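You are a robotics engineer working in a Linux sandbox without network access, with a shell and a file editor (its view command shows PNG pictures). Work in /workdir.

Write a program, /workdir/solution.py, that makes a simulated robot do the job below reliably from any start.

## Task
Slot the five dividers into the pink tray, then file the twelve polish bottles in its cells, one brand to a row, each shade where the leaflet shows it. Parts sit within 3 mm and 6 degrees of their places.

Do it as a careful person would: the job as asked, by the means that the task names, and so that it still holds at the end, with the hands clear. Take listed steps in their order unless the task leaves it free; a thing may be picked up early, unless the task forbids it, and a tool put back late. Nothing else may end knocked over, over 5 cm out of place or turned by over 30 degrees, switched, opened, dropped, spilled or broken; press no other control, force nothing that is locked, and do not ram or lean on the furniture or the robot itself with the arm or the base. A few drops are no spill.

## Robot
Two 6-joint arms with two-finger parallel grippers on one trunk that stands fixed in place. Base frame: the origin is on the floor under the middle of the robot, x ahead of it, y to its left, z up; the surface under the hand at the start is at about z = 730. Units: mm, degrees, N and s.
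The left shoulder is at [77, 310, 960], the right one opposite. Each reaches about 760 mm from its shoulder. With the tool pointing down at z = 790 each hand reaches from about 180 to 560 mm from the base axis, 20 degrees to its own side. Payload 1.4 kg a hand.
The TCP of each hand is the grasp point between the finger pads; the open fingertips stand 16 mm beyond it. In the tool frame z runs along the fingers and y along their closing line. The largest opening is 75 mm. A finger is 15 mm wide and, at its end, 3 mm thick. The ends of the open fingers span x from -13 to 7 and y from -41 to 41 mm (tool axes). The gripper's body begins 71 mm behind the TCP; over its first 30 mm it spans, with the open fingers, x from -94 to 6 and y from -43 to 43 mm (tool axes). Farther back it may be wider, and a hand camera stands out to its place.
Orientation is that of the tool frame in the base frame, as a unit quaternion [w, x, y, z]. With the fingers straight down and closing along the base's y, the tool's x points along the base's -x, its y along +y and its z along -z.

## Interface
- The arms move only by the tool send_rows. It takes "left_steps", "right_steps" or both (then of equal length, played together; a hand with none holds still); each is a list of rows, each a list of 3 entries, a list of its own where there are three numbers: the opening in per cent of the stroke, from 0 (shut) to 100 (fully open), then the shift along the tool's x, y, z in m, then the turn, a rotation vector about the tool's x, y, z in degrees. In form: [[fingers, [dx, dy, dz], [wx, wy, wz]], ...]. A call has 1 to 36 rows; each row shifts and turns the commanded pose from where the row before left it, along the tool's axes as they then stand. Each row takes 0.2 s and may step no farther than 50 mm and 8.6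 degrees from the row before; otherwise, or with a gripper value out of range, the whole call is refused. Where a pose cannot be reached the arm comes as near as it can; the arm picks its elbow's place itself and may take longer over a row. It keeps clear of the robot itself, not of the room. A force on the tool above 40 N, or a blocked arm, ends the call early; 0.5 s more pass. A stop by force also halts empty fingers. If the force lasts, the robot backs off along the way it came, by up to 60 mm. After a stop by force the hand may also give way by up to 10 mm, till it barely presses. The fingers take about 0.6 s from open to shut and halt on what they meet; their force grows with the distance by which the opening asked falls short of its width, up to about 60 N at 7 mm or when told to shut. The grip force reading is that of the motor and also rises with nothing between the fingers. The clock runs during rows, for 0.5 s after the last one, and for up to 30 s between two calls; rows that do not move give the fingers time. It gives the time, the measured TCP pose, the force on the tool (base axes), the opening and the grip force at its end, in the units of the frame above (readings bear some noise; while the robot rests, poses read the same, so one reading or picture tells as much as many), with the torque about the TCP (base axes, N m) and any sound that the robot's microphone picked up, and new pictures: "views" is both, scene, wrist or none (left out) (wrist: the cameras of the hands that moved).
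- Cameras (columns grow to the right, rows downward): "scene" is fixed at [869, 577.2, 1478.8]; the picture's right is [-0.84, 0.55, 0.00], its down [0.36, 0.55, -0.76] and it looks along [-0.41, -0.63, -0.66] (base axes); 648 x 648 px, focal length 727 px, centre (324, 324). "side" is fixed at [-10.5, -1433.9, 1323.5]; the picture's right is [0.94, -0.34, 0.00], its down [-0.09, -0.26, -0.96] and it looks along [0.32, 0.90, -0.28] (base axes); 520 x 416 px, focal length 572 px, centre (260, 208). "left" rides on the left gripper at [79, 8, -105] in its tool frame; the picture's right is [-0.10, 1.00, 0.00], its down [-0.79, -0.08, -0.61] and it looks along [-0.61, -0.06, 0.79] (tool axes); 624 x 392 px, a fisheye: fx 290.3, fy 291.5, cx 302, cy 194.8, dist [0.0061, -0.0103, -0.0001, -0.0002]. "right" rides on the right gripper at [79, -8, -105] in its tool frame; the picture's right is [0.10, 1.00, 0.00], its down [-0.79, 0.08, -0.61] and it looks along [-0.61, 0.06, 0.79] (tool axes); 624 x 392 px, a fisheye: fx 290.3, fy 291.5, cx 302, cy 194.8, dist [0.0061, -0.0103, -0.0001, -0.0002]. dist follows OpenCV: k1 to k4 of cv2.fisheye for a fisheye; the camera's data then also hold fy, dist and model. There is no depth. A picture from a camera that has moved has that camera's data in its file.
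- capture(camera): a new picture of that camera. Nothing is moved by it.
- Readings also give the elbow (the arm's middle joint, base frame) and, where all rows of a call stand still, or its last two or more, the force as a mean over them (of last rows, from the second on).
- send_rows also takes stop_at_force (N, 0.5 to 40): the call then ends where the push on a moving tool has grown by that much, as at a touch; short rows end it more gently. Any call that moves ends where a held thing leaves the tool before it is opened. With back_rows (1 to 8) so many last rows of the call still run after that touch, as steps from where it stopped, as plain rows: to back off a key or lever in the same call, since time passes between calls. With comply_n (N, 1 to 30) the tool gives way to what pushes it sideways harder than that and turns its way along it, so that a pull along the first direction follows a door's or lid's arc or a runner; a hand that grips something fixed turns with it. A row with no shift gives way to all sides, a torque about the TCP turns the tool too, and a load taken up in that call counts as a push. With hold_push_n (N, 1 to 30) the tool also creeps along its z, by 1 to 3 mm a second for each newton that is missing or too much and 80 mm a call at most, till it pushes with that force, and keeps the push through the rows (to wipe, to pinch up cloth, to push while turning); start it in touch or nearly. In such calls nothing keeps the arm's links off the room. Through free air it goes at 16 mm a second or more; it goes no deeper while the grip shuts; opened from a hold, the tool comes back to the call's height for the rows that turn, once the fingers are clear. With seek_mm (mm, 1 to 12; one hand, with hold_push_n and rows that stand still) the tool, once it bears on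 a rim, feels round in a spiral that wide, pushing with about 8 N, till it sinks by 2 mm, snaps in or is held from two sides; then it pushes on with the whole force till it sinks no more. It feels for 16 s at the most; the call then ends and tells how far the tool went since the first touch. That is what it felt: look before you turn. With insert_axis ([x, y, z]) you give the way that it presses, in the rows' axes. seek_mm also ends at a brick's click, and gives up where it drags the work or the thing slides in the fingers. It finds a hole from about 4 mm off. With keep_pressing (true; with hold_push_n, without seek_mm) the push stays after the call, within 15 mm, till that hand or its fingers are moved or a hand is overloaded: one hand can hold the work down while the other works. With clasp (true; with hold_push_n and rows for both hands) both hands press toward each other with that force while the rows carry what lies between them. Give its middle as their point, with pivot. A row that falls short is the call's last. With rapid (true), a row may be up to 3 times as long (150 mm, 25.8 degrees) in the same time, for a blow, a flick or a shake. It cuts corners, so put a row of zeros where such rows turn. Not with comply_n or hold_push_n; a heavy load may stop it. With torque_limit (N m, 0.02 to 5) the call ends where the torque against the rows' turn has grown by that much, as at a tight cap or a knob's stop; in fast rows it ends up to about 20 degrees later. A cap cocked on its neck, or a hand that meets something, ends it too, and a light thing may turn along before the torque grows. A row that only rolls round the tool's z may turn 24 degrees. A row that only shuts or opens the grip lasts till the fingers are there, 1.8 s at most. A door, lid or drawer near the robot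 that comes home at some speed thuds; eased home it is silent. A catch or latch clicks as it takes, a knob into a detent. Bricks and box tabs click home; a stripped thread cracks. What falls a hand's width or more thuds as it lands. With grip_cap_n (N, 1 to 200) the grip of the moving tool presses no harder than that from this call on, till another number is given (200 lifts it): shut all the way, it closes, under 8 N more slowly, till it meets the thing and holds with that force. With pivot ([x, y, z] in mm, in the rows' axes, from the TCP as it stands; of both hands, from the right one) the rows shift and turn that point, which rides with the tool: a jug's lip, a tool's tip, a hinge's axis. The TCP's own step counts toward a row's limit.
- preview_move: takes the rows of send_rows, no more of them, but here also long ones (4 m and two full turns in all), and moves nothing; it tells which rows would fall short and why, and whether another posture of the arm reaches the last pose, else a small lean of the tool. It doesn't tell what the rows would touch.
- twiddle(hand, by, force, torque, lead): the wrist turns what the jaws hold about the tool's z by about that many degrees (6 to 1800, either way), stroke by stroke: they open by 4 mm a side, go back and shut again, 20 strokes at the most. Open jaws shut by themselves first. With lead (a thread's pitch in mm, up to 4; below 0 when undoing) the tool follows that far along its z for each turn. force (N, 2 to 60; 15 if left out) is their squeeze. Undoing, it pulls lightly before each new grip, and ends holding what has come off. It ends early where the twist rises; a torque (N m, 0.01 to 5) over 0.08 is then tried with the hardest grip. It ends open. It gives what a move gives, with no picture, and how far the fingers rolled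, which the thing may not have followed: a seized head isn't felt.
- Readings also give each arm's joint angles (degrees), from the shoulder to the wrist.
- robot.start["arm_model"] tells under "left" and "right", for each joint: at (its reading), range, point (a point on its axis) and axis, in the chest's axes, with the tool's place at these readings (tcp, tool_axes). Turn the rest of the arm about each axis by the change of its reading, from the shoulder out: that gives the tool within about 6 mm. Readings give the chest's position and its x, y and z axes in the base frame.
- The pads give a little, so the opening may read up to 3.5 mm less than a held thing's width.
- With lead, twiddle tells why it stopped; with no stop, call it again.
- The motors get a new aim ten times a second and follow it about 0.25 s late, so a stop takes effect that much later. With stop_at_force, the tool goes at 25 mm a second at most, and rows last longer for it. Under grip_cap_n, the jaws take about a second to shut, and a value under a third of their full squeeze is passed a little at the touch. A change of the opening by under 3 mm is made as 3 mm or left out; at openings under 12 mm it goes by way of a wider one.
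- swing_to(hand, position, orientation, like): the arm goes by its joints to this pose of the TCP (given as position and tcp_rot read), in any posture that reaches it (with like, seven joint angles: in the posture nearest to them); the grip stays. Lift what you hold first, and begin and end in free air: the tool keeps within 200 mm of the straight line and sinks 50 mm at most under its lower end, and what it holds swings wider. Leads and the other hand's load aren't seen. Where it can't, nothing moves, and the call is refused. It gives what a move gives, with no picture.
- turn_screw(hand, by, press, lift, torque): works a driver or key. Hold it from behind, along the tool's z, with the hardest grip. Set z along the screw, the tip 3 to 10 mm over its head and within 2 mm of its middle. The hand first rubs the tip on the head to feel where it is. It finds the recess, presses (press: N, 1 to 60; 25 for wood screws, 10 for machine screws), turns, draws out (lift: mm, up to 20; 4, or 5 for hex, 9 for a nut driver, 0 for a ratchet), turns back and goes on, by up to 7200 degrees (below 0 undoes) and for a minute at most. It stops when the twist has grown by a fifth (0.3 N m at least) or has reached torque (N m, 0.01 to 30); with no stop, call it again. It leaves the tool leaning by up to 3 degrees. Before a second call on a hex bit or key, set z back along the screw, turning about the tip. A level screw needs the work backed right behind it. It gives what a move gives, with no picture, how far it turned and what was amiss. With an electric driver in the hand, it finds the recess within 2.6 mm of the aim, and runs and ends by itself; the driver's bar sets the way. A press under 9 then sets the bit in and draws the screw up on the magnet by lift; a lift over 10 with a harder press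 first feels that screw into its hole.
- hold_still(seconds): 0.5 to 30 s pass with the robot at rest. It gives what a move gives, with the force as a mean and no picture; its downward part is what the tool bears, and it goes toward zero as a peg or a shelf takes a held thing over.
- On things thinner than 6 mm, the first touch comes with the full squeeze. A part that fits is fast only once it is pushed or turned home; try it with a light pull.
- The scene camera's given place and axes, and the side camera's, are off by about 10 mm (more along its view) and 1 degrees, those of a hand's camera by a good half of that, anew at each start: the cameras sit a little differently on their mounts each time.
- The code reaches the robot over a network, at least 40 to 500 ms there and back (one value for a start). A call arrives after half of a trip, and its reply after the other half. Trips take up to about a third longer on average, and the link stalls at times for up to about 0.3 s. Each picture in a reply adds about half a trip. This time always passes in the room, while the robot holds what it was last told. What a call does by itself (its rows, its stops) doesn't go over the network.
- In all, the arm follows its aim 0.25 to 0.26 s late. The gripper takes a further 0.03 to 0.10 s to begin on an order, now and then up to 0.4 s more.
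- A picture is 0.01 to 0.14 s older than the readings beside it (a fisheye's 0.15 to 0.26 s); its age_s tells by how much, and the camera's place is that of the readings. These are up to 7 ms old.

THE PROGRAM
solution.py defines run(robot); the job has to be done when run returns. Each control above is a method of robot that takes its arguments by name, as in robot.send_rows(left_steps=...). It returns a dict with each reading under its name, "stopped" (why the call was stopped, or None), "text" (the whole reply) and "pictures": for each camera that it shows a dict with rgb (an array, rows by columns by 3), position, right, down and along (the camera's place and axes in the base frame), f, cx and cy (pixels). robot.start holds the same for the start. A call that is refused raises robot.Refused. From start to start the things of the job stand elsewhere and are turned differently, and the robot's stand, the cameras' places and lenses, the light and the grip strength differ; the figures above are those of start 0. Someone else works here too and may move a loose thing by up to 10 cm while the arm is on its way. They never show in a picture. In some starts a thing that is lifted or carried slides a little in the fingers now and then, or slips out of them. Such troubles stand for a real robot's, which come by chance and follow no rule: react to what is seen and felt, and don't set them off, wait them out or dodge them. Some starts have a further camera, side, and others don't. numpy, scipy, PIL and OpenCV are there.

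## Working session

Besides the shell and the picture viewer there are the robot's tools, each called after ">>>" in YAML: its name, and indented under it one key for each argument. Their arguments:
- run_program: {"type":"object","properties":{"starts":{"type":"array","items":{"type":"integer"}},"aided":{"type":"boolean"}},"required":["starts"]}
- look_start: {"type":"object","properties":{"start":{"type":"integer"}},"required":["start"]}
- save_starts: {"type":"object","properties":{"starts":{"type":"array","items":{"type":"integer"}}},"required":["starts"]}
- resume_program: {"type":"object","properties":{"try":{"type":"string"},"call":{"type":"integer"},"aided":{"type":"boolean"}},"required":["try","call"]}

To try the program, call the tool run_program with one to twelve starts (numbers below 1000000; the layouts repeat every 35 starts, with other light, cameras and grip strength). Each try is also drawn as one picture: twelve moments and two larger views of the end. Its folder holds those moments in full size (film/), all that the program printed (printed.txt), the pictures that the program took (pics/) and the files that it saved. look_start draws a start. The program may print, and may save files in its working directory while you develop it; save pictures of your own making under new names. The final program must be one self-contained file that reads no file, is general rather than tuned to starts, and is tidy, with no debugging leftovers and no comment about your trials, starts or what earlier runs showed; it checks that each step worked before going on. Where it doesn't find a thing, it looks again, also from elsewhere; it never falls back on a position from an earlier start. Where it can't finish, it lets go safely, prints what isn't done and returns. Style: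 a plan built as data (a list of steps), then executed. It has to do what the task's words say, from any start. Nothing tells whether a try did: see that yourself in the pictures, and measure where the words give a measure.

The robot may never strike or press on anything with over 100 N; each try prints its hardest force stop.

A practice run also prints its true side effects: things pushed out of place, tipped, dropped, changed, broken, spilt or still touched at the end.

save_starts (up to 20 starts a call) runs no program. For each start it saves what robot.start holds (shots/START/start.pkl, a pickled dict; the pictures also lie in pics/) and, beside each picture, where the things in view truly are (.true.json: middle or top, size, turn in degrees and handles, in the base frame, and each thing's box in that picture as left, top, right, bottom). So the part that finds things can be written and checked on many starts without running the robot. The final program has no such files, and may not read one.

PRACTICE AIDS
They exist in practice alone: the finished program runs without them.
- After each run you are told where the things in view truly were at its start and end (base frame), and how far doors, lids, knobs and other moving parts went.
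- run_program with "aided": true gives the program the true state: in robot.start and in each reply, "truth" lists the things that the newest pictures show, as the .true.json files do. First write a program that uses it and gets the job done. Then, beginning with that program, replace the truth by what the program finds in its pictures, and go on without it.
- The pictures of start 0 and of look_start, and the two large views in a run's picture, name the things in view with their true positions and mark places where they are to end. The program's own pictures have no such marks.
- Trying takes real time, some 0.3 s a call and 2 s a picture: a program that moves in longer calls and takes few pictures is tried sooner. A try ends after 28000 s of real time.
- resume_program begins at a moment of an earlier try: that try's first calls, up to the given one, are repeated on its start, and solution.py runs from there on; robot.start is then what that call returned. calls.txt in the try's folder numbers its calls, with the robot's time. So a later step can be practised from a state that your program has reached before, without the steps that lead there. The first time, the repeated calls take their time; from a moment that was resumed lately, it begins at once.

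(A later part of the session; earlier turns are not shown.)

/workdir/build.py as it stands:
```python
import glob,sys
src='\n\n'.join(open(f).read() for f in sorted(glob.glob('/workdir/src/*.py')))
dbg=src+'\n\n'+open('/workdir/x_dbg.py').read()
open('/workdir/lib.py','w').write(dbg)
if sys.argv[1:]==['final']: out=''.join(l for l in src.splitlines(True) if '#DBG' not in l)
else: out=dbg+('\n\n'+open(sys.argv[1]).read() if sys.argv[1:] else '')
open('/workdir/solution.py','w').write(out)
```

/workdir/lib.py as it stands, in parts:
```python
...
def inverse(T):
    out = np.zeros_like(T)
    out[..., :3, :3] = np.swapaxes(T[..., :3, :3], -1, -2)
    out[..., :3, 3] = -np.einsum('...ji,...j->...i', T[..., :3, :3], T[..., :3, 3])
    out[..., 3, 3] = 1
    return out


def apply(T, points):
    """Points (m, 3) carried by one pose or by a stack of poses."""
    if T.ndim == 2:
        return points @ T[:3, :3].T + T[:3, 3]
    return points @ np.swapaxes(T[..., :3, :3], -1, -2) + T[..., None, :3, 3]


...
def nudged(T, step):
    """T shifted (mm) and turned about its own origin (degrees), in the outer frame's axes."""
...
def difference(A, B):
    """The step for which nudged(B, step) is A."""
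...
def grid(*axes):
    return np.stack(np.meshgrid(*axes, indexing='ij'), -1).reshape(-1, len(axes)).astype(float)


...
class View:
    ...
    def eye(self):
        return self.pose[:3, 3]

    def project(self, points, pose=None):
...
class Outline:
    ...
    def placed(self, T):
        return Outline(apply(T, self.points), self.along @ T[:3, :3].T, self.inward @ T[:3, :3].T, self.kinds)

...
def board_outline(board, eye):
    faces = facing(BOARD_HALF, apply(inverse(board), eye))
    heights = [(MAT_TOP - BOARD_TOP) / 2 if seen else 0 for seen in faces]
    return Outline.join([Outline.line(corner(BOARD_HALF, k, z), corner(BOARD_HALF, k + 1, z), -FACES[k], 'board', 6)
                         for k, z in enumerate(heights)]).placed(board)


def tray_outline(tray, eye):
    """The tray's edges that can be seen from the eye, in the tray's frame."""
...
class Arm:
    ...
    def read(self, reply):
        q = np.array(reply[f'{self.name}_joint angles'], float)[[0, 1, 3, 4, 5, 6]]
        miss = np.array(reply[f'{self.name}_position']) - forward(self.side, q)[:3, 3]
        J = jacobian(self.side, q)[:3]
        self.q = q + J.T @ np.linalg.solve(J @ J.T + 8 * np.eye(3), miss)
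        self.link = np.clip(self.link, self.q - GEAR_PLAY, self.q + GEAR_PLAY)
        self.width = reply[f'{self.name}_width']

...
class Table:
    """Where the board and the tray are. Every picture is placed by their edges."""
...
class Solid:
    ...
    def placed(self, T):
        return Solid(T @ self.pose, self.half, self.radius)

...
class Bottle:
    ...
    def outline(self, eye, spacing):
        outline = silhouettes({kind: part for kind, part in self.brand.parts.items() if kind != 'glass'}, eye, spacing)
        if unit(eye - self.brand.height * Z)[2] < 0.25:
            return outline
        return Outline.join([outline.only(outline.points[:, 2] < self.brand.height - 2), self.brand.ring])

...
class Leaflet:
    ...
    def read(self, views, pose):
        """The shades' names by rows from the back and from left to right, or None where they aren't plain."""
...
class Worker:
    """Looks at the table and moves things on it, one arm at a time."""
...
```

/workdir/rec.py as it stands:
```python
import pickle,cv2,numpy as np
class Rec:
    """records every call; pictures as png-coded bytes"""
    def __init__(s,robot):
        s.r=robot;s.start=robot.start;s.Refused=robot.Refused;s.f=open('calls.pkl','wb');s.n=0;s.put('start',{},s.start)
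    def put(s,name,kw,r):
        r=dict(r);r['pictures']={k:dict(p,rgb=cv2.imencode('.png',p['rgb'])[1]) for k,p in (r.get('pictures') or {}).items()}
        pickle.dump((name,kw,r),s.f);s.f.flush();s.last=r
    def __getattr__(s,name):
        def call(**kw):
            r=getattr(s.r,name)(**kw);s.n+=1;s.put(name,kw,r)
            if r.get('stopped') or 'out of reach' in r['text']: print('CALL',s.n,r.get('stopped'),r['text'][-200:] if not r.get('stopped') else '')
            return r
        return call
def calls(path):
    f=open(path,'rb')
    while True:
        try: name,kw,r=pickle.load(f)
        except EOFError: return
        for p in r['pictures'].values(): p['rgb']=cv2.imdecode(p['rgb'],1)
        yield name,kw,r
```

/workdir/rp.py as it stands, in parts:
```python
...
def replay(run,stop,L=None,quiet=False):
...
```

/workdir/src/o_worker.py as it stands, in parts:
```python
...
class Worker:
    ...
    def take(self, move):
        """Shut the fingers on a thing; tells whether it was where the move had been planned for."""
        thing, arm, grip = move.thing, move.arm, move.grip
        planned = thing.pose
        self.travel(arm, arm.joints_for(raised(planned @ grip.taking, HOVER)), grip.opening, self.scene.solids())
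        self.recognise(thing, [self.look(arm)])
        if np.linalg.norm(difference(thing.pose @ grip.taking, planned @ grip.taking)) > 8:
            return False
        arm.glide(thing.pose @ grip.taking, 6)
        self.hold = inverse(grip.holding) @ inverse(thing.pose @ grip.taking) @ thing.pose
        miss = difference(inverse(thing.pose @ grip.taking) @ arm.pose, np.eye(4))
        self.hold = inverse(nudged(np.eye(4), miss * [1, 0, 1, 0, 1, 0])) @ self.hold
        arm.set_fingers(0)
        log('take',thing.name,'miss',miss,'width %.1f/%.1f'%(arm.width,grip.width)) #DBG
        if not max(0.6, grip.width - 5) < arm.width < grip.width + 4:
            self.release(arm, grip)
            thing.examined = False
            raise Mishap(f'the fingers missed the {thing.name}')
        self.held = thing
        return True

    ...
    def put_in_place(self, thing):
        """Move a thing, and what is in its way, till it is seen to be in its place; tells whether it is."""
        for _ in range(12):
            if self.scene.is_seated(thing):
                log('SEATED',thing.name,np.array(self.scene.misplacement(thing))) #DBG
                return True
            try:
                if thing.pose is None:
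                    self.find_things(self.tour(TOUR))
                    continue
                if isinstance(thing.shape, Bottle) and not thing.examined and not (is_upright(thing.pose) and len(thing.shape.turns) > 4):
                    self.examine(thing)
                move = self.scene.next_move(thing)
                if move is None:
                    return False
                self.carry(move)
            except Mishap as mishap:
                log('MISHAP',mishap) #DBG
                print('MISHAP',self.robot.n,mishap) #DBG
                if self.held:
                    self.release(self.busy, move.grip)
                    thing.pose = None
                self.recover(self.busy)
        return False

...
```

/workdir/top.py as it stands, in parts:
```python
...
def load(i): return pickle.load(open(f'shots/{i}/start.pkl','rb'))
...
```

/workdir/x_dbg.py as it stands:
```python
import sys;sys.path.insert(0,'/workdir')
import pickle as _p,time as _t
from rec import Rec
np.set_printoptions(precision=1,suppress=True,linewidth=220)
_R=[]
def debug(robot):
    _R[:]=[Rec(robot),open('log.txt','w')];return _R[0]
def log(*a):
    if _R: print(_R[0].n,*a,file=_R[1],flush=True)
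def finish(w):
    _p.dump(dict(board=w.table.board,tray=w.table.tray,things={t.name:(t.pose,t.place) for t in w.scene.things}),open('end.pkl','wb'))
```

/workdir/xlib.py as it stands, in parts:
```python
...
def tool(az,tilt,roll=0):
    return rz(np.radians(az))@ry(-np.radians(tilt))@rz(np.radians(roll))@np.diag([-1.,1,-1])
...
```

```bash
cd /workdir && python3 - <<'E'
import re
p='src/o_worker.py';s=open(p).read()
s=s.replace("""        self.hold = inverse(grip.holding) @ inverse(thing.pose @ grip.taking) @ thing.pose
        miss = difference(inverse(thing.pose @ grip.taking) @ arm.pose, np.eye(4))
        self.hold = inverse(nudged(np.eye(4), miss * [1, 0, 1, 0, 1, 0])) @ self.hold
""","""        miss = difference(inverse(thing.pose @ grip.taking) @ arm.pose, np.eye(4))
        self.hold = inverse(grip.holding @ nudged(np.eye(4), miss * [1, 0, 1, 0, 1, 0]))
""")
s=s.replace("""                print('MISHAP',self.robot.n,mishap) #DBG
""","""                tripped(self,mishap) #DBG
""")
open(p,'w').write(s)
E
cat >> x_dbg.py <<'E'
LIMIT=[3,420]
_M=[]
def tripped(w,m):
    print('MISHAP',w.robot.n,m);_M.append(m)
    if len(_M)>=LIMIT[0] or w.robot.n>LIMIT[1]:
        finish(w);raise _Stop()
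class _Stop(BaseException): pass
_run=run
def run(robot):
    try: _run(robot)
    except _Stop: print('debug stop')
E
python3 build.py; rm -rf runs/021_start0/pics runs/021_start4/pics
```

```text
(no output)
```

>>> run_program:
  starts: [0,4]

```text
start 0: the program ran to its end; ended at 364 s after 177 calls; force stops 0; side effects: file short1 is still touched; picture: runs/022_start0/film.png
truly, at the start (base frame, mm): long divider middle [370.0, 70.0, 749.0], turned -90.0 degrees; long divider middle [407.0, 70.0, 749.0], turned -90.0 degrees; short divider middle [357.0, -100.0, 749.0], turned -90.0 degrees; short divider middle [390.0, -100.0, 749.0], turned -90.0 degrees; short divider middle [423.0, -100.0, 749.0], turned -90.0 degrees; polish bottle middle [672.0, -161.0, 770.0], turned 2.0 degrees; polish bottle middle [560.0, 125.0, 776.0], turned -5.0 degrees; polish bottle middle [553.0, -283.0, 776.0], turned -115.0 degrees; polish bottle middle [533.0, 198.0, 776.0], turned 99.0 degrees; polish bottle middle [470.0, 150.0, 778.0], turned -104.0 degrees; polish bottle middle [364.0, -259.0, 778.0], turned 21.0 degrees; polish bottle middle [561.0, 252.0, 778.0], turned -1.0 degrees; polish bottle middle [362.0, -206.0, 778.0], turned 114.0 degrees; polish bottle middle [644.0, -226.0, 772.0], turned -128.0 degrees; polish bottle middle [470.0, 225.0, 772.0], turned -83.0 degrees; polish bottle middle [578.0, -226.0, 772.0], turned -130.0 degrees
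truly, at the end (base frame, mm): long divider middle [579.0, -9.0, 753.0], turned -91.0 degrees; long divider middle [550.0, -6.0, 755.0], turned -90.0 degrees; short divider middle [565.0, -14.0, 755.0], turned -91.0 degrees; short divider middle [548.0, -3.0, 795.0], turned -91.0 degrees; short divider middle [423.0, -100.0, 749.0], turned -90.0 degrees; polish bottle middle [672.0, -161.0, 770.0], turned 2.0 degrees; polish bottle middle [560.0, 125.0, 776.0], turned -5.0 degrees; polish bottle middle [553.0, -283.0, 776.0], turned -115.0 degrees; polish bottle middle [533.0, 198.0, 776.0], turned 99.0 degrees; polish bottle middle [470.0, 150.0, 778.0], turned -104.0 degrees; polish bottle middle [364.0, -259.0, 778.0], turned 21.0 degrees; polish bottle middle [561.0, 252.0, 778.0], turned -1.0 degrees; polish bottle middle [362.0, -206.0, 778.0], turned 114.0 degrees; polish bottle middle [644.0, -226.0, 772.0], turned -128.0 degrees; polish bottle middle [470.0, 225.0, 772.0], turned -83.0 degrees; polish bottle middle [578.0, -226.0, 772.0], turned -130.0 degrees
MISHAP 73 the divider 2 would not go in
MISHAP 123 the divider 2 would not go in
MISHAP 177 the divider 2 would not go in
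debug stop

start 4: the program ran to its end; ended at 418 s after 196 calls; force stops 0; side effects: file short0 is still touched; picture: runs/022_start4/film.png
truly, at the start (base frame, mm): long divider middle [270.0, 20.0, 749.0], turned -90.0 degrees; long divider middle [307.0, 20.0, 749.0], turned -90.0 degrees; short divider middle [257.0, -150.0, 749.0], turned -90.0 degrees; short divider middle [290.0, -150.0, 749.0], turned -90.0 degrees; short divider middle [323.0, -150.0, 749.0], turned -90.0 degrees; polish bottle middle [440.0, -230.0, 776.0], turned -90.0 degrees; polish bottle middle [516.0, 86.0, 776.0], turned 31.0 degrees; polish bottle middle [441.0, -318.0, 776.0], turned -104.0 degrees; polish bottle middle [510.0, 153.0, 776.0], turned -39.0 degrees; polish bottle middle [370.0, 100.0, 778.0], turned -104.0 degrees; polish bottle middle [302.0, -351.0, 778.0], turned -53.0 degrees; polish bottle middle [533.0, 216.0, 778.0], turned 22.0 degrees; polish bottle middle [491.0, -411.0, 742.0], turned -180.0 degrees; polish bottle middle [615.0, -322.0, 743.0], turned -155.0 degrees; polish bottle middle [391.0, 157.0, 772.0], turned 72.0 degrees; polish bottle middle [536.0, -239.0, 772.0], turned -38.0 degrees
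truly, at the end (base frame, mm): long divider middle [477.0, -67.0, 753.0], turned -90.0 degrees; long divider middle [456.0, -67.0, 741.0], turned -90.0 degrees; short divider middle [464.0, -64.0, 801.0], turned 180.0 degrees; short divider middle [434.0, -59.0, 743.0], turned -89.0 degrees; short divider middle [462.0, -68.0, 766.0], turned 178.0 degrees; polish bottle middle [440.0, -230.0, 776.0], turned -90.0 degrees; polish bottle middle [516.0, 86.0, 776.0], turned 31.0 degrees; polish bottle middle [441.0, -318.0, 776.0], turned -104.0 degrees; polish bottle middle [510.0, 153.0, 776.0], turned -39.0 degrees; polish bottle middle [370.0, 100.0, 778.0], turned -104.0 degrees; polish bottle middle [302.0, -351.0, 778.0], turned -53.0 degrees; polish bottle middle [533.0, 216.0, 778.0], turned 22.0 degrees; polish bottle middle [491.0, -411.0, 742.0], turned -180.0 degrees; polish bottle middle [615.0, -322.0, 743.0], turned -155.0 degrees; polish bottle middle [391.0, 157.0, 772.0], turned 72.0 degrees; polish bottle middle [536.0, -239.0, 772.0], turned -38.0 degrees
MISHAP 62 the divider 2 would not go in
MISHAP 147 the divider 3 would not go in
MISHAP 196 the divider 3 would not go in
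debug stop
```

```bash
cd /workdir; grep -v found runs/022_start0/log.txt | head -60; echo; grep -v found runs/022_start4/log.txt | head -60
```

```text
27 MOVE divider 1 left 8.6 grip [52.4 -0.  25.4] [-0.7  0.  -0.7] to [610.9   2.6 740. ] [0. 0. 1.]
30 look left b0.29 t0.29 trim [ 1.3  1.4  0.5  0.   0.2 -0. ] tray [60.4  2.6  0.1]
30 recognise divider 1 [ 0.3  0.5  0.  -0.  -0.  -0. ] 0.86 80
32 take divider 1 miss [ 0.8 -1.1  0.9  0.1  0.   0.1] width 1.7/2.0
35 look left b0.24 t0.60 trim [ 0.5  1.2 -0.3 -0.1  0.1 -0.1] tray [60.5  1.7 -0.3]
35 held [-0. -0. -0. -0.  0.  0.] 0.00 0 w 1.7
35 over [3.8 1.4 3.8 3.8 1.4 3. ]
37 look left b0.26 t0.43 trim [ 1.2  1.  -0.3  0.1  0.2 -0. ] tray [60.5  1.7 -0.3]
37 held [-0.  0. -0. -0. -0. -0.] 0.00 0 w 1.7
37 down 28 [-0.9  0.1 -5.8 -1.1  0.1 -5.4]
39 look left b0.00 t0.22 trim [ 1.1 -0.4  0.4 -0.2  0.  -0. ] tray [60.5  1.7 -0.3]
39 held [ 0.  0.  0. -0.  0.  0.] 0.00 0 w 1.7
39 down -2 [-1.4 -1.5 -0.4 -1.3 -1.5 -1.2]
42 look left b0.00 t0.39 trim [-0.2 -0.8 -0.  -0.2  0.2 -0. ] tray [60.5  1.7 -0.3]
42 held [-0. -0.  0. -0. -0. -0.] 0.00 0 w 1.7
42 down -2 [ 1.8 -1.2  0.7  2.1 -1.2  0.4]
45 look left b0.00 t0.27 trim [ 0.4 -1.2  0.4 -0.1  0.2 -0. ] tray [60.5  1.7 -0.3]
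45 held [-0. -0.  0. -0. -0.  0.] 0.00 0 w 1.7
45 down -2 [ 0.4 -0.9 -0.6  0.6 -0.9 -0.4]
48 look left b0.40 t0.55 trim [ 0.1  1.4 -0.3 -0.   0.2 -0. ] tray [61.4  3.3 -0.4]
48 recognise divider 1 [-0.4  2.9  0.5 -0.   0.3  0.2] 0.87 80
48 SEATED divider 1 [2.  0.2]
48 MOVE divider 2 right 3.7 grip [-27.2   0.   26.4] [ 0.6  0.  -0.8] to [570.9   3.4 740. ] [0. 0. 1.]
51 look right b0.53 t0.82 trim [ 0.  -1.5 -0.1  0.1  0.  -0.1] tray [59.2  1.8 -0.4]
51 recognise divider 2 [-0.9 -0.8  0.  -0.  -0.  -0.3] 0.86 80
53 take divider 2 miss [-2.2 -0.1 -0.8  0.2 -0.2 -0.1] width 1.7/2.0
56 look right b0.75 t0.90 trim [ 0.5 -1.2 -0.   0.   0.1 -0. ] tray [62.3  2.2  0.2]
56 held [ 0.5  0.1 -0.3 -0.  -0.  -0. ] 0.27 12 w 1.7
56 over [ 0.3 -0.4  3.1  2.1 -0.4  3.4]
58 look right b0.73 t0.88 trim [ 0.1 -0.   0.   0.   0.   0.2] tray [62.5  0.9  0.2]
58 held [ 0.   0.1 -0.  -0.1 -0.  -0.1] 0.55 12 w 1.7
58 down 28 [ 0.8  3.3  3.4 -0.5  3.3  3.7]
61 look right b0.64 t0.87 trim [-0.2  0.1 -0.1 -0.1 -0.   0.1] tray [61.9  0.9  0.1]
61 held [-0.   0.1  0.  -0.1 -0.  -0.1] 0.55 12 w 1.7
61 down 28 [0.6 0.3 0.5 0.6 0.3 0.2]
63 look right b0.41 t0.86 trim [ 0.8 -1.   0.2  0.1  0.   0.1] tray [62.3  1.5  0.3]
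63 held [ 0.1 -0.3 -0.1  0.  -0.   0. ] 0.55 12 w 1.7
63 down -2 [ 8.5  8.2 18.3  6.9  8.  26.2]
66 look right b0.43 t0.86 trim [ 0.2 -0.5 -0.   0.1  0.   0.1] tray [62.7  1.1 -0.1]
66 held [ 0.9  0.  -0.6 -0.1 -0.  -0.1] 0.55 12 w 1.7
66 down -2 [ 8.6  7.7 17.8  6.5  7.5 25.3]
69 look right b0.36 t0.83 trim [ 0.2 -1.  -0.   0.   0.   0.2] tray [62.9  2.4 -0.5]
69 held [ 3.  -0.  -2.1 -0.1 -0.  -0.2] 0.58 14 w 1.7
69 down -2 [ 8.6  2.7 14.9  5.8  2.6 21.7]
72 look right b0.47 t0.82 trim [ 0.3 -1.   0.  -0.  -0.   0.1] tray [63.1  4.4 -1. ]
72 held [ 0.6  0.  -0.4 -0.  -0.  -0. ] 0.58 14 w 1.7
72 down -2 [ 9.8  2.3 15.   7.5  2.3 21. ]
73 MISHAP the divider 2 would not go in
102 MOVE divider 2 left 5.8 grip [38.5 -0.  26.8] [-0.5  0.  -0.9] to [571.5   6.8 740. ] [0. 0. 1.]
104 look left b0.62 t0.81 trim [-0.  -0.3 -0.1  0.  -0.   0. ] tray [61.2  7.  -1.2]
104 recognise divider 2 [-0.1 -2.2  0.   0.  -0.   0.2] 0.48 80
106 take divider 2 miss [ 1.7 -2.1  0.7  0.4  0.1 -0. ] width 1.7/2.0
109 look left b0.62 t0.86 trim [ 0.3  0.5  0.   0.   0.1 -0.1] tray [62.5  9.2 -1.4]
109 held [-1.7 -0.7  1.  -0.1  0.  -0.3] 0.25 6 w 1.7
109 over [ 1.1 -2.2  4.4  0.5 -2.1  3.4]
111 look left b0.68 t0.65 trim [ 0.2  0.2  0.1  0.  -0.  -0. ] tray [62.3  9.3 -1.3]
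111 held [-0. -0.  0. -0.  0. -0.] 0.00 6 w 1.7
111 down 28 [-0.8 -0.6 -1.8 -0.5 -0.6 -1.5]
113 look left b0.56 t0.68 trim [ 0.3  1.5  0.5 -0.  -0.   0. ] tray [62.7 10.1 -1.5]
113 held [-0.  0.  0. -0.  0.  0.] 0.00 6 w 1.7

27 MOVE divider 1 right 1.0 grip [-22.8   0.   28. ] [ 0.1  0.  -1. ] to [475.  -66.9 740. ] [0. 0. 1.]
29 look right b0.57 t0.90 trim [-0.  -0.2 -0.1 -0.  -0.1 -0. ] tray [59.6  0.9 -0.2]
29 recognise divider 1 [-0.1  1.2  0.   0.  -0.  -0.3] 0.86 80
31 take divider 1 miss [-0.3  0.3 -0.1 -0.  -0.1  0.1] width 1.6/2.0
34 look right b0.72 t0.69 trim [ 0.7  0.4 -0.4 -0.1  0.3 -0. ] tray [61.1  0.6  0.1]
34 held [-0.9 -0.   0.1  0.   0.   0.1] 0.67 20 w 1.6
34 over [1.8 2.9 0.9 1.9 2.9 1.7]
36 look right b0.72 t0.67 trim [ 0.6  0.5 -0.3 -0.1  0.2  0. ] tray [61.3  0.1  0. ]
36 held [-0.  0.  0. -0.  0. -0.] 0.67 20 w 1.6
36 down 28 [ 0.4  0.7 -0.3  0.4  0.7 -0.5]
38 look right b0.69 t0.73 trim [ 0.1  0.2 -0.   0.   0.   0. ] tray [61.6 -0.   0.3]
38 held [ 0.1  0.  -0.   0.   0.   0. ] 0.67 20 w 1.6
38 down -2 [-1.   0.4 -1.4 -0.2  0.4 -0.5]
41 look right b0.71 t0.66 trim [ 0.1 -0.4 -0.2 -0.   0.2 -0. ] tray [61.4  0.4  0.3]
41 recognise divider 1 [ 0.2 -1.3  0.9 -0.3  0.3 -0.1] 0.86 80
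41 SEATED divider 1 [0.8 0. ]
41 MOVE divider 2 right 0.8 grip [-22.8   0.   28. ] [ 0.1  0.  -1. ] to [434.9 -67.7 740. ] [0. 0. 1.]
43 look right b0.57 t0.90 trim [-0.3 -0.6 -0.4  0.1 -0.1 -0. ] tray [59.6  0.4 -0. ]
43 recognise divider 2 [-0.1  0.5  0.  -0.  -0.  -0.3] 0.86 80
45 take divider 2 miss [ 3.   2.3  1.9 -0.4  0.5  0.1] width 1.6/2.0
48 look right b0.67 t0.68 trim [ 0.3  0.  -0.   0.   0.1  0.1] tray [61.5  0.4  0.3]
48 held [-0.1 -0.1  0.  -0.  -0.  -0.1] 0.67 20 w 1.6
48 over [2.8 2.4 1.6 3.7 2.4 2.7]
50 look right b0.66 t0.68 trim [0.2 0.1 0.1 0.  0.  0.1] tray [61.6  0.2  0.3]
50 held [-0.  0.  0. -0. -0. -0.] 0.67 20 w 1.6
50 down 28 [ 0.1  0.5  0.2 -0.1  0.5  0.8]
52 look right b0.65 t0.63 trim [0.1 0.5 0.4 0.  0.  0.1] tray [62.1 -0.5  0.2]
52 held [ 0.   0.  -0.  -0.  -0.  -0.1] 0.67 20 w 1.6
52 down -2 [ 0.7  2.1 22.5 -0.1  2.1 23.5]
55 look right b0.69 t0.67 trim [0.  0.3 0.2 0.1 0.  0. ] tray [62.2 -0.9  0.2]
55 held [-0.  0.  0. -0. -0. -0.] 0.67 20 w 1.6
55 down -2 [ 0.6  2.3 22.2  0.   2.3 23.9]
58 look right b0.68 t0.81 trim [ 0.3 -0.  -0.3  0.1  0.1 -0. ] tray [62.5 -0.8  0.1]
58 held [ 2.6 -0.1 -0.2 -0.  -0.  -0.4] 0.67 20 w 1.9
58 down -2 [ 4.4 -1.  10.4  3.  -1.  13.1]
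61 look right b0.70 t0.68 trim [ 0.5  0.1 -0.2 -0.   0.1 -0. ] tray [62.1 -1.  -0.1]
61 held [ 0.1  0.1 -0.  -0.  -0.  -0. ] 0.67 20 w 1.6
61 down -2 [ 3.4  1.6 11.1  2.7  1.6 13.1]
62 MISHAP the divider 2 would not go in
91 MOVE divider 2 right 1.4 grip [-22.8   0.   28. ] [ 0.1  0.  -1. ] to [434.6 -68.4 740. ] [0. 0. 1.]
94 look right b0.41 t0.87 trim [-0.4  0.2 -0.6  0.  -0.1 -0. ] tray [60.3 -0.6 -0.1]
94 recognise divider 2 [-0.1  0.   0.   0.  -0.  -0.2] 0.47 80
96 take divider 2 miss [ 0.4  1.   1.1 -0.1  0.  -0. ] width 1.9/2.0
99 look right b0.67 t0.68 trim [-0.1  0.  -0.3 -0.   0.1  0.1] tray [61.8 -0.7 -0. ]
99 held [-0. -0.  0. -0. -0. -0.] 0.17 20 w 1.9
99 over [1.2 1.9 1.9 1.4 1.9 3.6]
101 look right b0.66 t0.66 trim [ 0.2  0.2 -0.2 -0.  -0.   0.1] tray [62.  -1.1 -0. ]
101 held [ 0. -0.  0. -0. -0. -0.] 0.17 20 w 1.9
101 down 28 [-1.6  0.2 -2.  -1.5  0.2 -1.8]
104 look right b0.68 t0.66 trim [ 0.2 -0.1 -0.4 -0.  -0.   0. ] tray [62.  -0.9 -0. ]
104 held [ 0. -0. -0.  0.  0.  0.] 0.17 20 w 1.9
104 down 28 [1.2 0.2 0.2 1.  0.2 0.6]
106 look right b0.68 t0.74 trim [ 0.3  0.1 -0.3 -0.1 -0.   0. ] tray [62.3 -1.2 -0.1]
106 held [ 0. -0.  0.  0.  0.  0.] 0.17 20 w 1.9
106 down -2 [-0.7 -0.7 -0.2 -0.7 -0.7 -0.6]
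109 look right b0.69 t0.66 trim [ 0.3 -0.2 -0.  -0.1  0.  -0. ] tray [61.9 -0.8 -0. ]
109 recognise divider 2 [ 0.2 -3.   0.4  0.1  0.1 -0.2] 0.48 80
109 MOVE divider 2 right 0.6 grip [-22.8   0.   28. ] [ 0.1  0.  -1. ] to [435.4 -68.8 740. ] [0. 0. 1.]
111 look right b0.67 t0.68 trim [ 0.3  0.1 -0.1 -0.1  0.  -0. ] tray [62. -1. -0.]
111 recognise divider 2 [ 0.2  0.1  0.  -0.  -0.   0. ] 0.48 80
```

```bash
cd /workdir && cat dbg.py mont.py; cat > t61.py <<'E'
from rp import *
import lib as L
from lib import *
import sys
run=sys.argv[1];ns=[int(a) for a in sys.argv[2:]]
ims=[]
def draw(w,view,z=2):
    im=cv2.resize(view.rgb,None,fx=z,fy=z,interpolation=cv2.INTER_CUBIC)[...,::-1].copy()
    def dots(P,c):
        for p in view.project(P): cv2.circle(im,tuple(int(v) for v in ((p+0.5)*z-0.5)*16),14,c,-1,cv2.LINE_AA,4)
    dots(board_outline(w.table.board,view.eye).points,(255,0,0))
    dots(tray_outline(w.table.tray,view.eye).placed(w.table.tray).points,(0,255,0))
    for t in w.scene.things:
        pose=view.tool@w.hold if t is w.held else t.pose
        if pose is None or (t is not w.held and np.linalg.norm(t.middle-view.tool[:3,3])>130): continue
        o=t.shape.outline if isinstance(t.shape,Divider) else t.shape.outline(apply(inverse(pose),view.eye),2.5)
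        dots(apply(pose,o.points),(0,0,255) if t is w.held else (0,255,255))
        if isinstance(t.shape,Divider) and t is w.held:
            h=t.shape.length/2
            dots(apply(pose,np.vstack([grid([-h,h],[0],np.arange(0,27,2)),grid(np.arange(-h,h,3),[0],[0])])),(255,0,255))
    return im
def hook(name):
    f=getattr(L.Worker,name)
    def g(s,*a):
        try: return f(s,*a)
        finally:
            if s.robot.n in ns:
                im=draw(s,s._v);cv2.putText(im,str(s.robot.n),(10,30),0,1,(255,255,255),2);ims.append(im)
    setattr(L.Worker,name,g)
lk=L.Worker.look
def look(s,a): s._v=lk(s,a);return s._v
L.Worker.look=look
hook('watch');hook('recognise')
w=replay(run,max(ns),L,True)
cv2.imwrite('v/a.png',np.vstack(ims))
E
python3 t61.py 022_start4 50 52
```

```text
import cv2,numpy as np
from mont import mont
def canvas(v,k=2): return cv2.resize(np.ascontiguousarray(v.rgb[...,::-1]),None,fx=k,fy=k,interpolation=cv2.INTER_CUBIC)
def dots(im,px,col,k=2,r=1):
    for p in np.asarray(px).reshape(-1,2):
        if np.all(np.abs(p)<3000): cv2.circle(im,tuple(np.round(((p+.5)*k-.5)*16).astype(int).tolist()),int(r*16),col,-1,cv2.LINE_AA,4)
    return im
import cv2,sys,numpy as np
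def mont(ims,cols,out,labels=None):
    h=max(i.shape[0] for i in ims); w=max(i.shape[1] for i in ims)
    rows=(len(ims)+cols-1)//cols
    M=np.zeros((rows*h,cols*w,3),np.uint8)
    for k,i in enumerate(ims):
        i=i.copy()
        if i.ndim==2: i=cv2.cvtColor(i,cv2.COLOR_GRAY2BGR)
        if labels: cv2.putText(i,str(labels[k]),(3,14),0,0.5,(0,255,255),1,cv2.LINE_AA)
        M[(k//cols)*h:(k//cols)*h+i.shape[0],(k%cols)*w:(k%cols)*w+i.shape[1]]=i
    cv2.imwrite(out,M)
```

View /workdir/v/a.png

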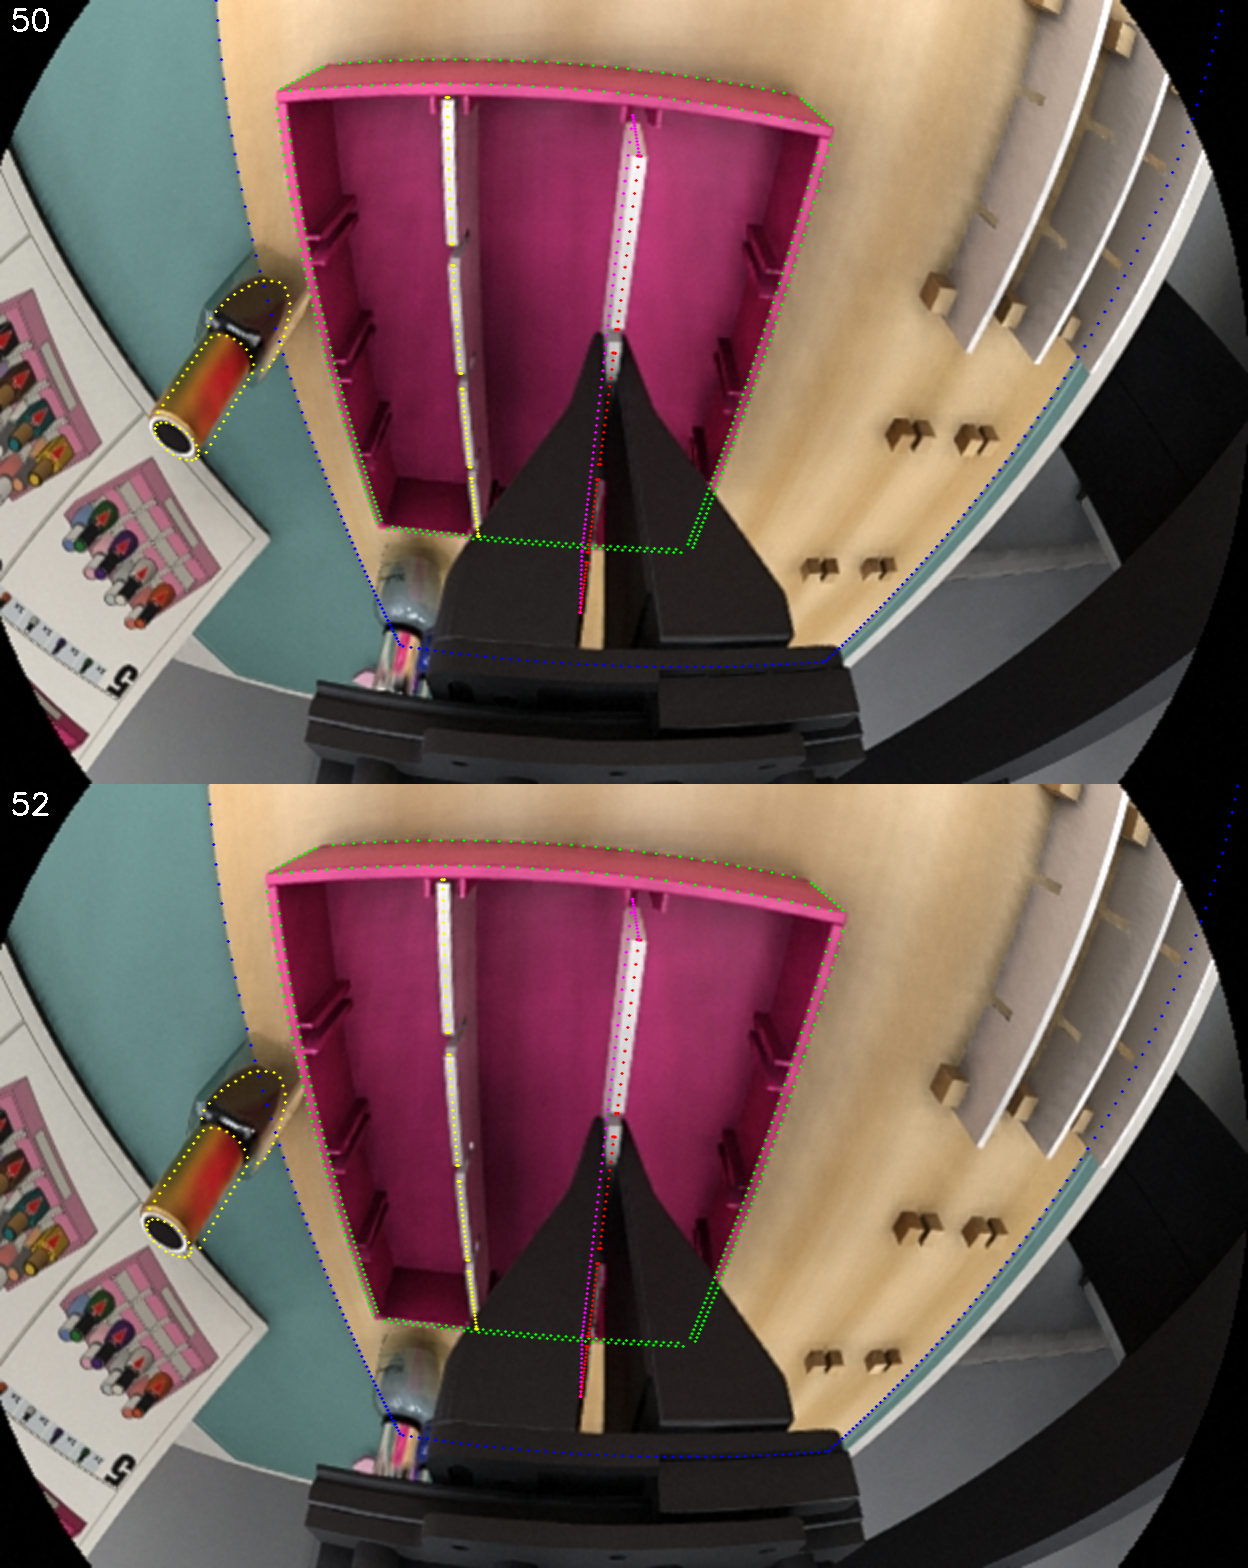

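```bash
cd /workdir && python3 t61.py 022_start0 61 63; cat x_div.py | head -90
```

```text
import sys;sys.path.insert(0,'/workdir')
from rec import Rec
np.set_printoptions(precision=1,suppress=True,linewidth=200)
def run(robot):
    robot=Rec(robot);F=open('log.txt','w')
    def log(*a): print(robot.n,*a,file=F,flush=True)
    tb=Table(robot);arms=[Arm(robot,h) for h in SIDES];tb.locate(View(robot.start['pictures']['scene']))
    V=[]
    park={a:backward(a.side,hand_pose([260,-420*a.side,960],0)) for a in arms}
    for a in arms:
        raw=[]
        for p,az,t in(([-150,-230*a.side,240],15*a.side,10),([-100,-120*a.side,190],35*a.side,5),([-190,-60*a.side,170],80*a.side,5)):
            a.follow(a.swing([backward(a.side,hand_pose(apply(tb.board,np.array(p,float)),az,t))]));raw.append((tb.capture(a.name),a.link))
        a.mount=fit_mount([v for v,q in raw],a.mount)
        for v,q in raw: V.append(tb.place_by_hand(v,a,q));log('survey',v.placed,v.match,difference(v.tool,forward(a.side,q)))
        a.follow(a.swing([park[a]]))
    shapes=[LONG]*2+[SHORT]*3
    D=[Thing('d',s,p) for s,p in zip(shapes,find_dividers(V,tb.board,shapes))]
    for d in D: d.pose=refine(d.shape,d.pose,V,STANDING,(5,3,2))[0]
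    o=np.array(min(t['centre'] for t in robot.start['truth'] if t['name']=='long divider'))
    off=tb.board[:3,3]-[o[0]+125,o[1]-85,736]
    fixed=[Solid(shift([500,0,630]),np.array([600,900,100.])),Solid(tb.board@shift(-5*Z),np.r_[BOARD_HALF,5])]+[Solid.upright((18,18),730,822,18,np.array(t['centre'][:2])+off[:2]) for t in robot.start['truth'] if 'bottle' in t['name']]
    slots=[flat_pose(x,0,3,90) for x in(20.5,-20.5)]+[flat_pose(0,y,3,0) for y in(0,41,-41)]
    def look(a,tag):
        p=a.pose;v=tb.look(a);log(tag,'jump',difference(v.tool,p),'%.2f %.2f'%(v.match['board'].share,v.match['tray'].share),'tray',difference(tb.tray,tb.board)[[0,1,5]],'F',np.array(a.last[a.name+'_wrist_force']));return v
    Arm.last=None
    rd=Arm.read
    def read(s,r): rd(s,r);s.last=r
    Arm.read=read
    prev=None
    for d,slot in zip(D,slots):
        S=fixed+tray_solids(tb.tray)+[s for e in D if e is not d for s in e.solids]
        m=choose_move(arms,d,[tb.tray@slot@turn(2,k) for k in(0,180)],S)
        if m is None: print('no move');continue
        a=m.arm;slot=inverse(tb.tray)@m.target
        if prev not in(None,a): prev.follow(prev.swing(route(prev,park[prev],14,S)))
        prev=a
        log('MOVE',a.name,m.cost,m.grip[:3,3],m.grip[:3,2],a.joints_for(m.target@m.grip))
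        def rel(T,G): return difference(inverse(G)@T,np.eye(4))
        goal=raised(d.pose@m.grip,HOVER)
        a.follow(a.swing(route(a,a.joints_for(goal),14,S+d.solids)),14);log('hover err',rel(a.pose,goal))
        v=look(a,'hover');p,mt=refine(d.shape,d.pose,[v],STANDING,(4,2,1));log('refined',rel(p,d.pose),mt);d.pose=p
        a.follow(a.line(d.pose@m.grip,8));log('grasp err',rel(a.pose,d.pose@m.grip))
        v=look(a,'grasp');log('grasp err seen',rel(v.tool,d.pose@m.grip))
        a.send([a.q]*4,0);log('width',a.width,a.last[a.name+'_finger_force'])
        v=look(a,'closed');p,mt=refine(d.shape,d.pose,[v],(2,2,.05,.02,.02,1),(3,1.5,1));log('after closing',rel(p,d.pose),mt);hold=inverse(v.tool)@p;log('hold',rel(hold,inverse(m.grip)))
        def inhand(tag):
            nonlocal hold
            v=look(a,tag);p,mt=refine(d.shape,v.tool@hold,[v],(3,1.5,.05,.02,.02,1),(3,1.5,1));h=inverse(v.tool)@p;log('  in hand change',rel(h,hold),mt);hold=h;return p
        a.follow(a.line(raised(a.pose,HOVER),8));inhand('lifted')
        load=[carried(hold,s.balls()) for s in d.shape.solids]
        aim=lambda h:raised(tb.tray@slot,h)@inverse(hold)
        a.follow(a.swing(route(a,a.joints_for(aim(46)),2,S,load)));p=inhand('over');log('  ERR',rel(p,raised(tb.tray@slot,46)))
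        for k in range(4):
            a.follow(a.line(aim(29),3));log('  read err',rel(a.pose@hold,raised(tb.tray@slot,29)));p=inhand('near');e=rel(p,raised(tb.tray@slot,29));log('  ERR',e)
            if abs(e[0])<.7 and abs(e[1])+abs(np.radians(e[5]))*d.shape.length/2<1.1 or k==3: break
            a.follow(a.line(aim(44),8))
        for h in(19,-2):
            a.follow(a.line(aim(h),3));p=inhand('down');log('  ERR',h,rel(p,tb.tray@slot))
        a.send([a.q]*3,14);a.follow(a.line(raised(a.pose,HOVER),8))
        v=look(a,'after');d.pose,mt=refine(d.shape,tb.tray@slot,[v],(3,3,3,.1,2,2),(4,2,1));log('RESULT',rel(d.pose,tb.tray@slot),mt)
        print(a.name,k,e,rel(p,tb.tray@slot))
    a.follow(a.swing(route(a,park[a],14,S)))
```

View /workdir/v/a.png

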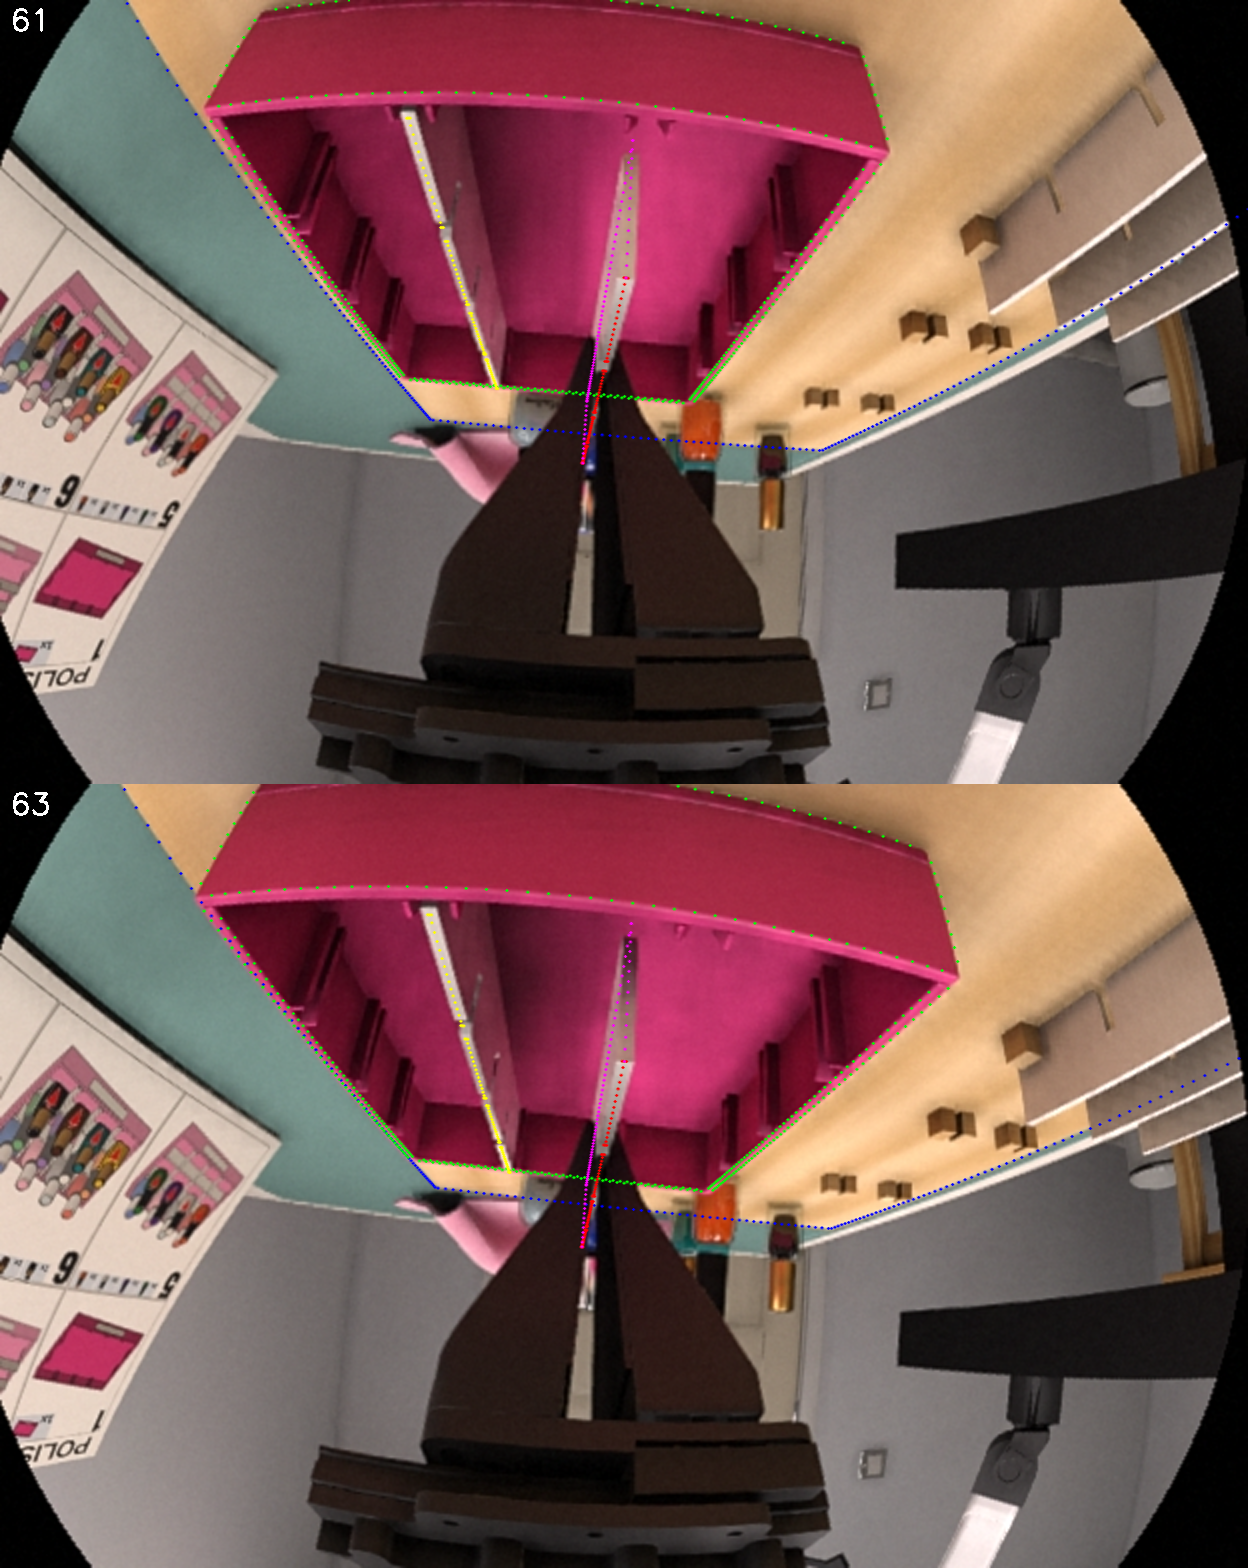

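```bash
cd /workdir && ls -l --time-style=full-iso runs/022_start*/{log.txt,solution.py,film.png} ; stat -c '%w %y' runs/022_start4/calls.pkl; grep -c capture runs/022_start4/calls.txt; cat > t62.py <<'E'
from rp import *
import lib as L
from lib import *
f=L.Table.place_by_hand
import time
def g(s,view,arm,q):
    t=time.process_time();v=f(s,view,arm,q);print(s.robot.n,arm.name,np.round(v.gain*100),v.match,'%.2f'%(time.process_time()-t));return v
L.Table.place_by_hand=g
w=replay('022_start0',63,L,True)
E
python3 t62.py; python3 -c "
import json;d=json.load(open('/workdir/shots/0/pics/000_scene.true.json'))
print([ (t['name'],t.get('size')) for t in (d if isinstance(d,list) else d['things'])][:6])"
```

```text
-rw-r--r-- 1 agent agent 1366026 1970-01-01 00:00:00.000000000 +0000 runs/022_start0/film.png
-rw-r--r-- 1 agent agent    9540 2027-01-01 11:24:17.882822096 +0000 runs/022_start0/log.txt
-rw-r--r-- 1 agent agent   94891 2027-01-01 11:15:10.613578636 +0000 runs/022_start0/solution.py
-rw-r--r-- 1 agent agent 1302519 1970-01-01 00:00:00.000000000 +0000 runs/022_start4/film.png
-rw-r--r-- 1 agent agent   10848 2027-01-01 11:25:19.245529998 +0000 runs/022_start4/log.txt
-rw-r--r-- 1 agent agent   94891 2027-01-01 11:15:07.975020673 +0000 runs/022_start4/solution.py
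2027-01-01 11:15:08.872873119 +0000 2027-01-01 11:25:19.245529998 +0000
73
14 left [77. 79. 78.] {'board': Match(found=np.int64(121), expected=np.int64(145)), 'tray': Match(found=np.int64(95), expected=np.int64(178))} 0.14
14 left [84. 85. 84.] {'board': Match(found=np.int64(199), expected=np.int64(240)), 'tray': Match(found=np.int64(96), expected=np.int64(169))} 0.08
14 left [94. 96. 95.] {'board': Match(found=np.int64(84), expected=np.int64(84)), 'tray': Match(found=np.int64(47), expected=np.int64(57))} 0.07
14 left [88. 89. 89.] {'board': Match(found=np.int64(71), expected=np.int64(77)), 'tray': Match(found=np.int64(55), expected=np.int64(64))} 0.07
14 left [83. 84. 84.] {'board': Match(found=np.int64(109), expected=np.int64(156)), 'tray': Match(found=np.int64(162), expected=np.int64(204))} 0.07
14 left [81. 82. 82.] {'board': Match(found=np.int64(56), expected=np.int64(73)), 'tray': Match(found=np.int64(68), expected=np.int64(68))} 0.06
27 right [ 89.  97. 101.] {'board': Match(found=np.int64(133), expected=np.int64(164)), 'tray': Match(found=np.int64(156), expected=np.int64(188))} 0.14
27 right [86. 93. 95.] {'board': Match(found=np.int64(182), expected=np.int64(251)), 'tray': Match(found=np.int64(162), expected=np.int64(188))} 0.08
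27 right [86. 90. 91.] {'board': Match(found=np.int64(72), expected=np.int64(92)), 'tray': Match(found=np.int64(66), expected=np.int64(66))} 0.07
27 right [84. 90. 90.] {'board': Match(found=np.int64(69), expected=np.int64(83)), 'tray': Match(found=np.int64(67), expected=np.int64(68))} 0.07
27 right [ 89.  97. 100.] {'board': Match(found=np.int64(106), expected=np.int64(145)), 'tray': Match(found=np.int64(141), expected=np.int64(175))} 0.07
27 right [ 90.  98. 100.] {'board': Match(found=np.int64(63), expected=np.int64(64)), 'tray': Match(found=np.int64(55), expected=np.int64(56))} 0.06
30 left [105. 108. 101.] {'board': Match(found=np.int64(51), expected=np.int64(164)), 'tray': Match(found=np.int64(64), expected=np.int64(210))} 0.07
35 left [103.  98.  86.] {'board': Match(found=np.int64(42), expected=np.int64(165)), 'tray': Match(found=np.int64(122), expected=np.int64(193))} 0.07
37 left [123. 124. 106.] {'board': Match(found=np.int64(46), expected=np.int64(166)), 'tray': Match(found=np.int64(88), expected=np.int64(197))} 0.06
39 left [241. 240. 191.] {'board': Match(found=np.int64(0), expected=np.int64(163)), 'tray': Match(found=np.int64(44), expected=np.int64(189))} 0.06
42 left [217. 226. 178.] {'board': Match(found=np.int64(0), expected=np.int64(164)), 'tray': Match(found=np.int64(77), expected=np.int64(189))} 0.06
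45 left [227. 229. 183.] {'board': Match(found=np.int64(0), expected=np.int64(164)), 'tray': Match(found=np.int64(53), expected=np.int64(189))} 0.06
48 left [117. 123. 105.] {'board': Match(found=np.int64(69), expected=np.int64(163)), 'tray': Match(found=np.int64(115), expected=np.int64(201))} 0.07
51 right [ 97. 109. 111.] {'board': Match(found=np.int64(77), expected=np.int64(134)), 'tray': Match(found=np.int64(83), expected=np.int64(91))} 0.07
56 right [83. 91. 96.] {'board': Match(found=np.int64(128), expected=np.int64(161)), 'tray': Match(found=np.int64(149), expected=np.int64(156))} 0.07
58 right [ 90. 100. 105.] {'board': Match(found=np.int64(123), expected=np.int64(159)), 'tray': Match(found=np.int64(153), expected=np.int64(164))} 0.07
61 right [ 92. 101. 107.] {'board': Match(found=np.int64(108), expected=np.int64(158)), 'tray': Match(found=np.int64(162), expected=np.int64(176))} 0.08
63 right [ 90. 102. 104.] {'board': Match(found=np.int64(69), expected=np.int64(158)), 'tray': Match(found=np.int64(158), expected=np.int64(173))} 0.07
[('long divider', [160.0, 2.0, 26.0]), ('long divider', [160.0, 2.0, 26.0]), ('short divider', [119.0, 2.0, 26.0]), ('short divider', [119.0, 2.0, 26.0]), ('short divider', [119.0, 2.0, 26.0]), ('polish bottle', [33.0, 31.0, 80.0])]
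```

```bash
cd /workdir && python3 t61.py 022_start0 30 39
```

```text
(no output)
```

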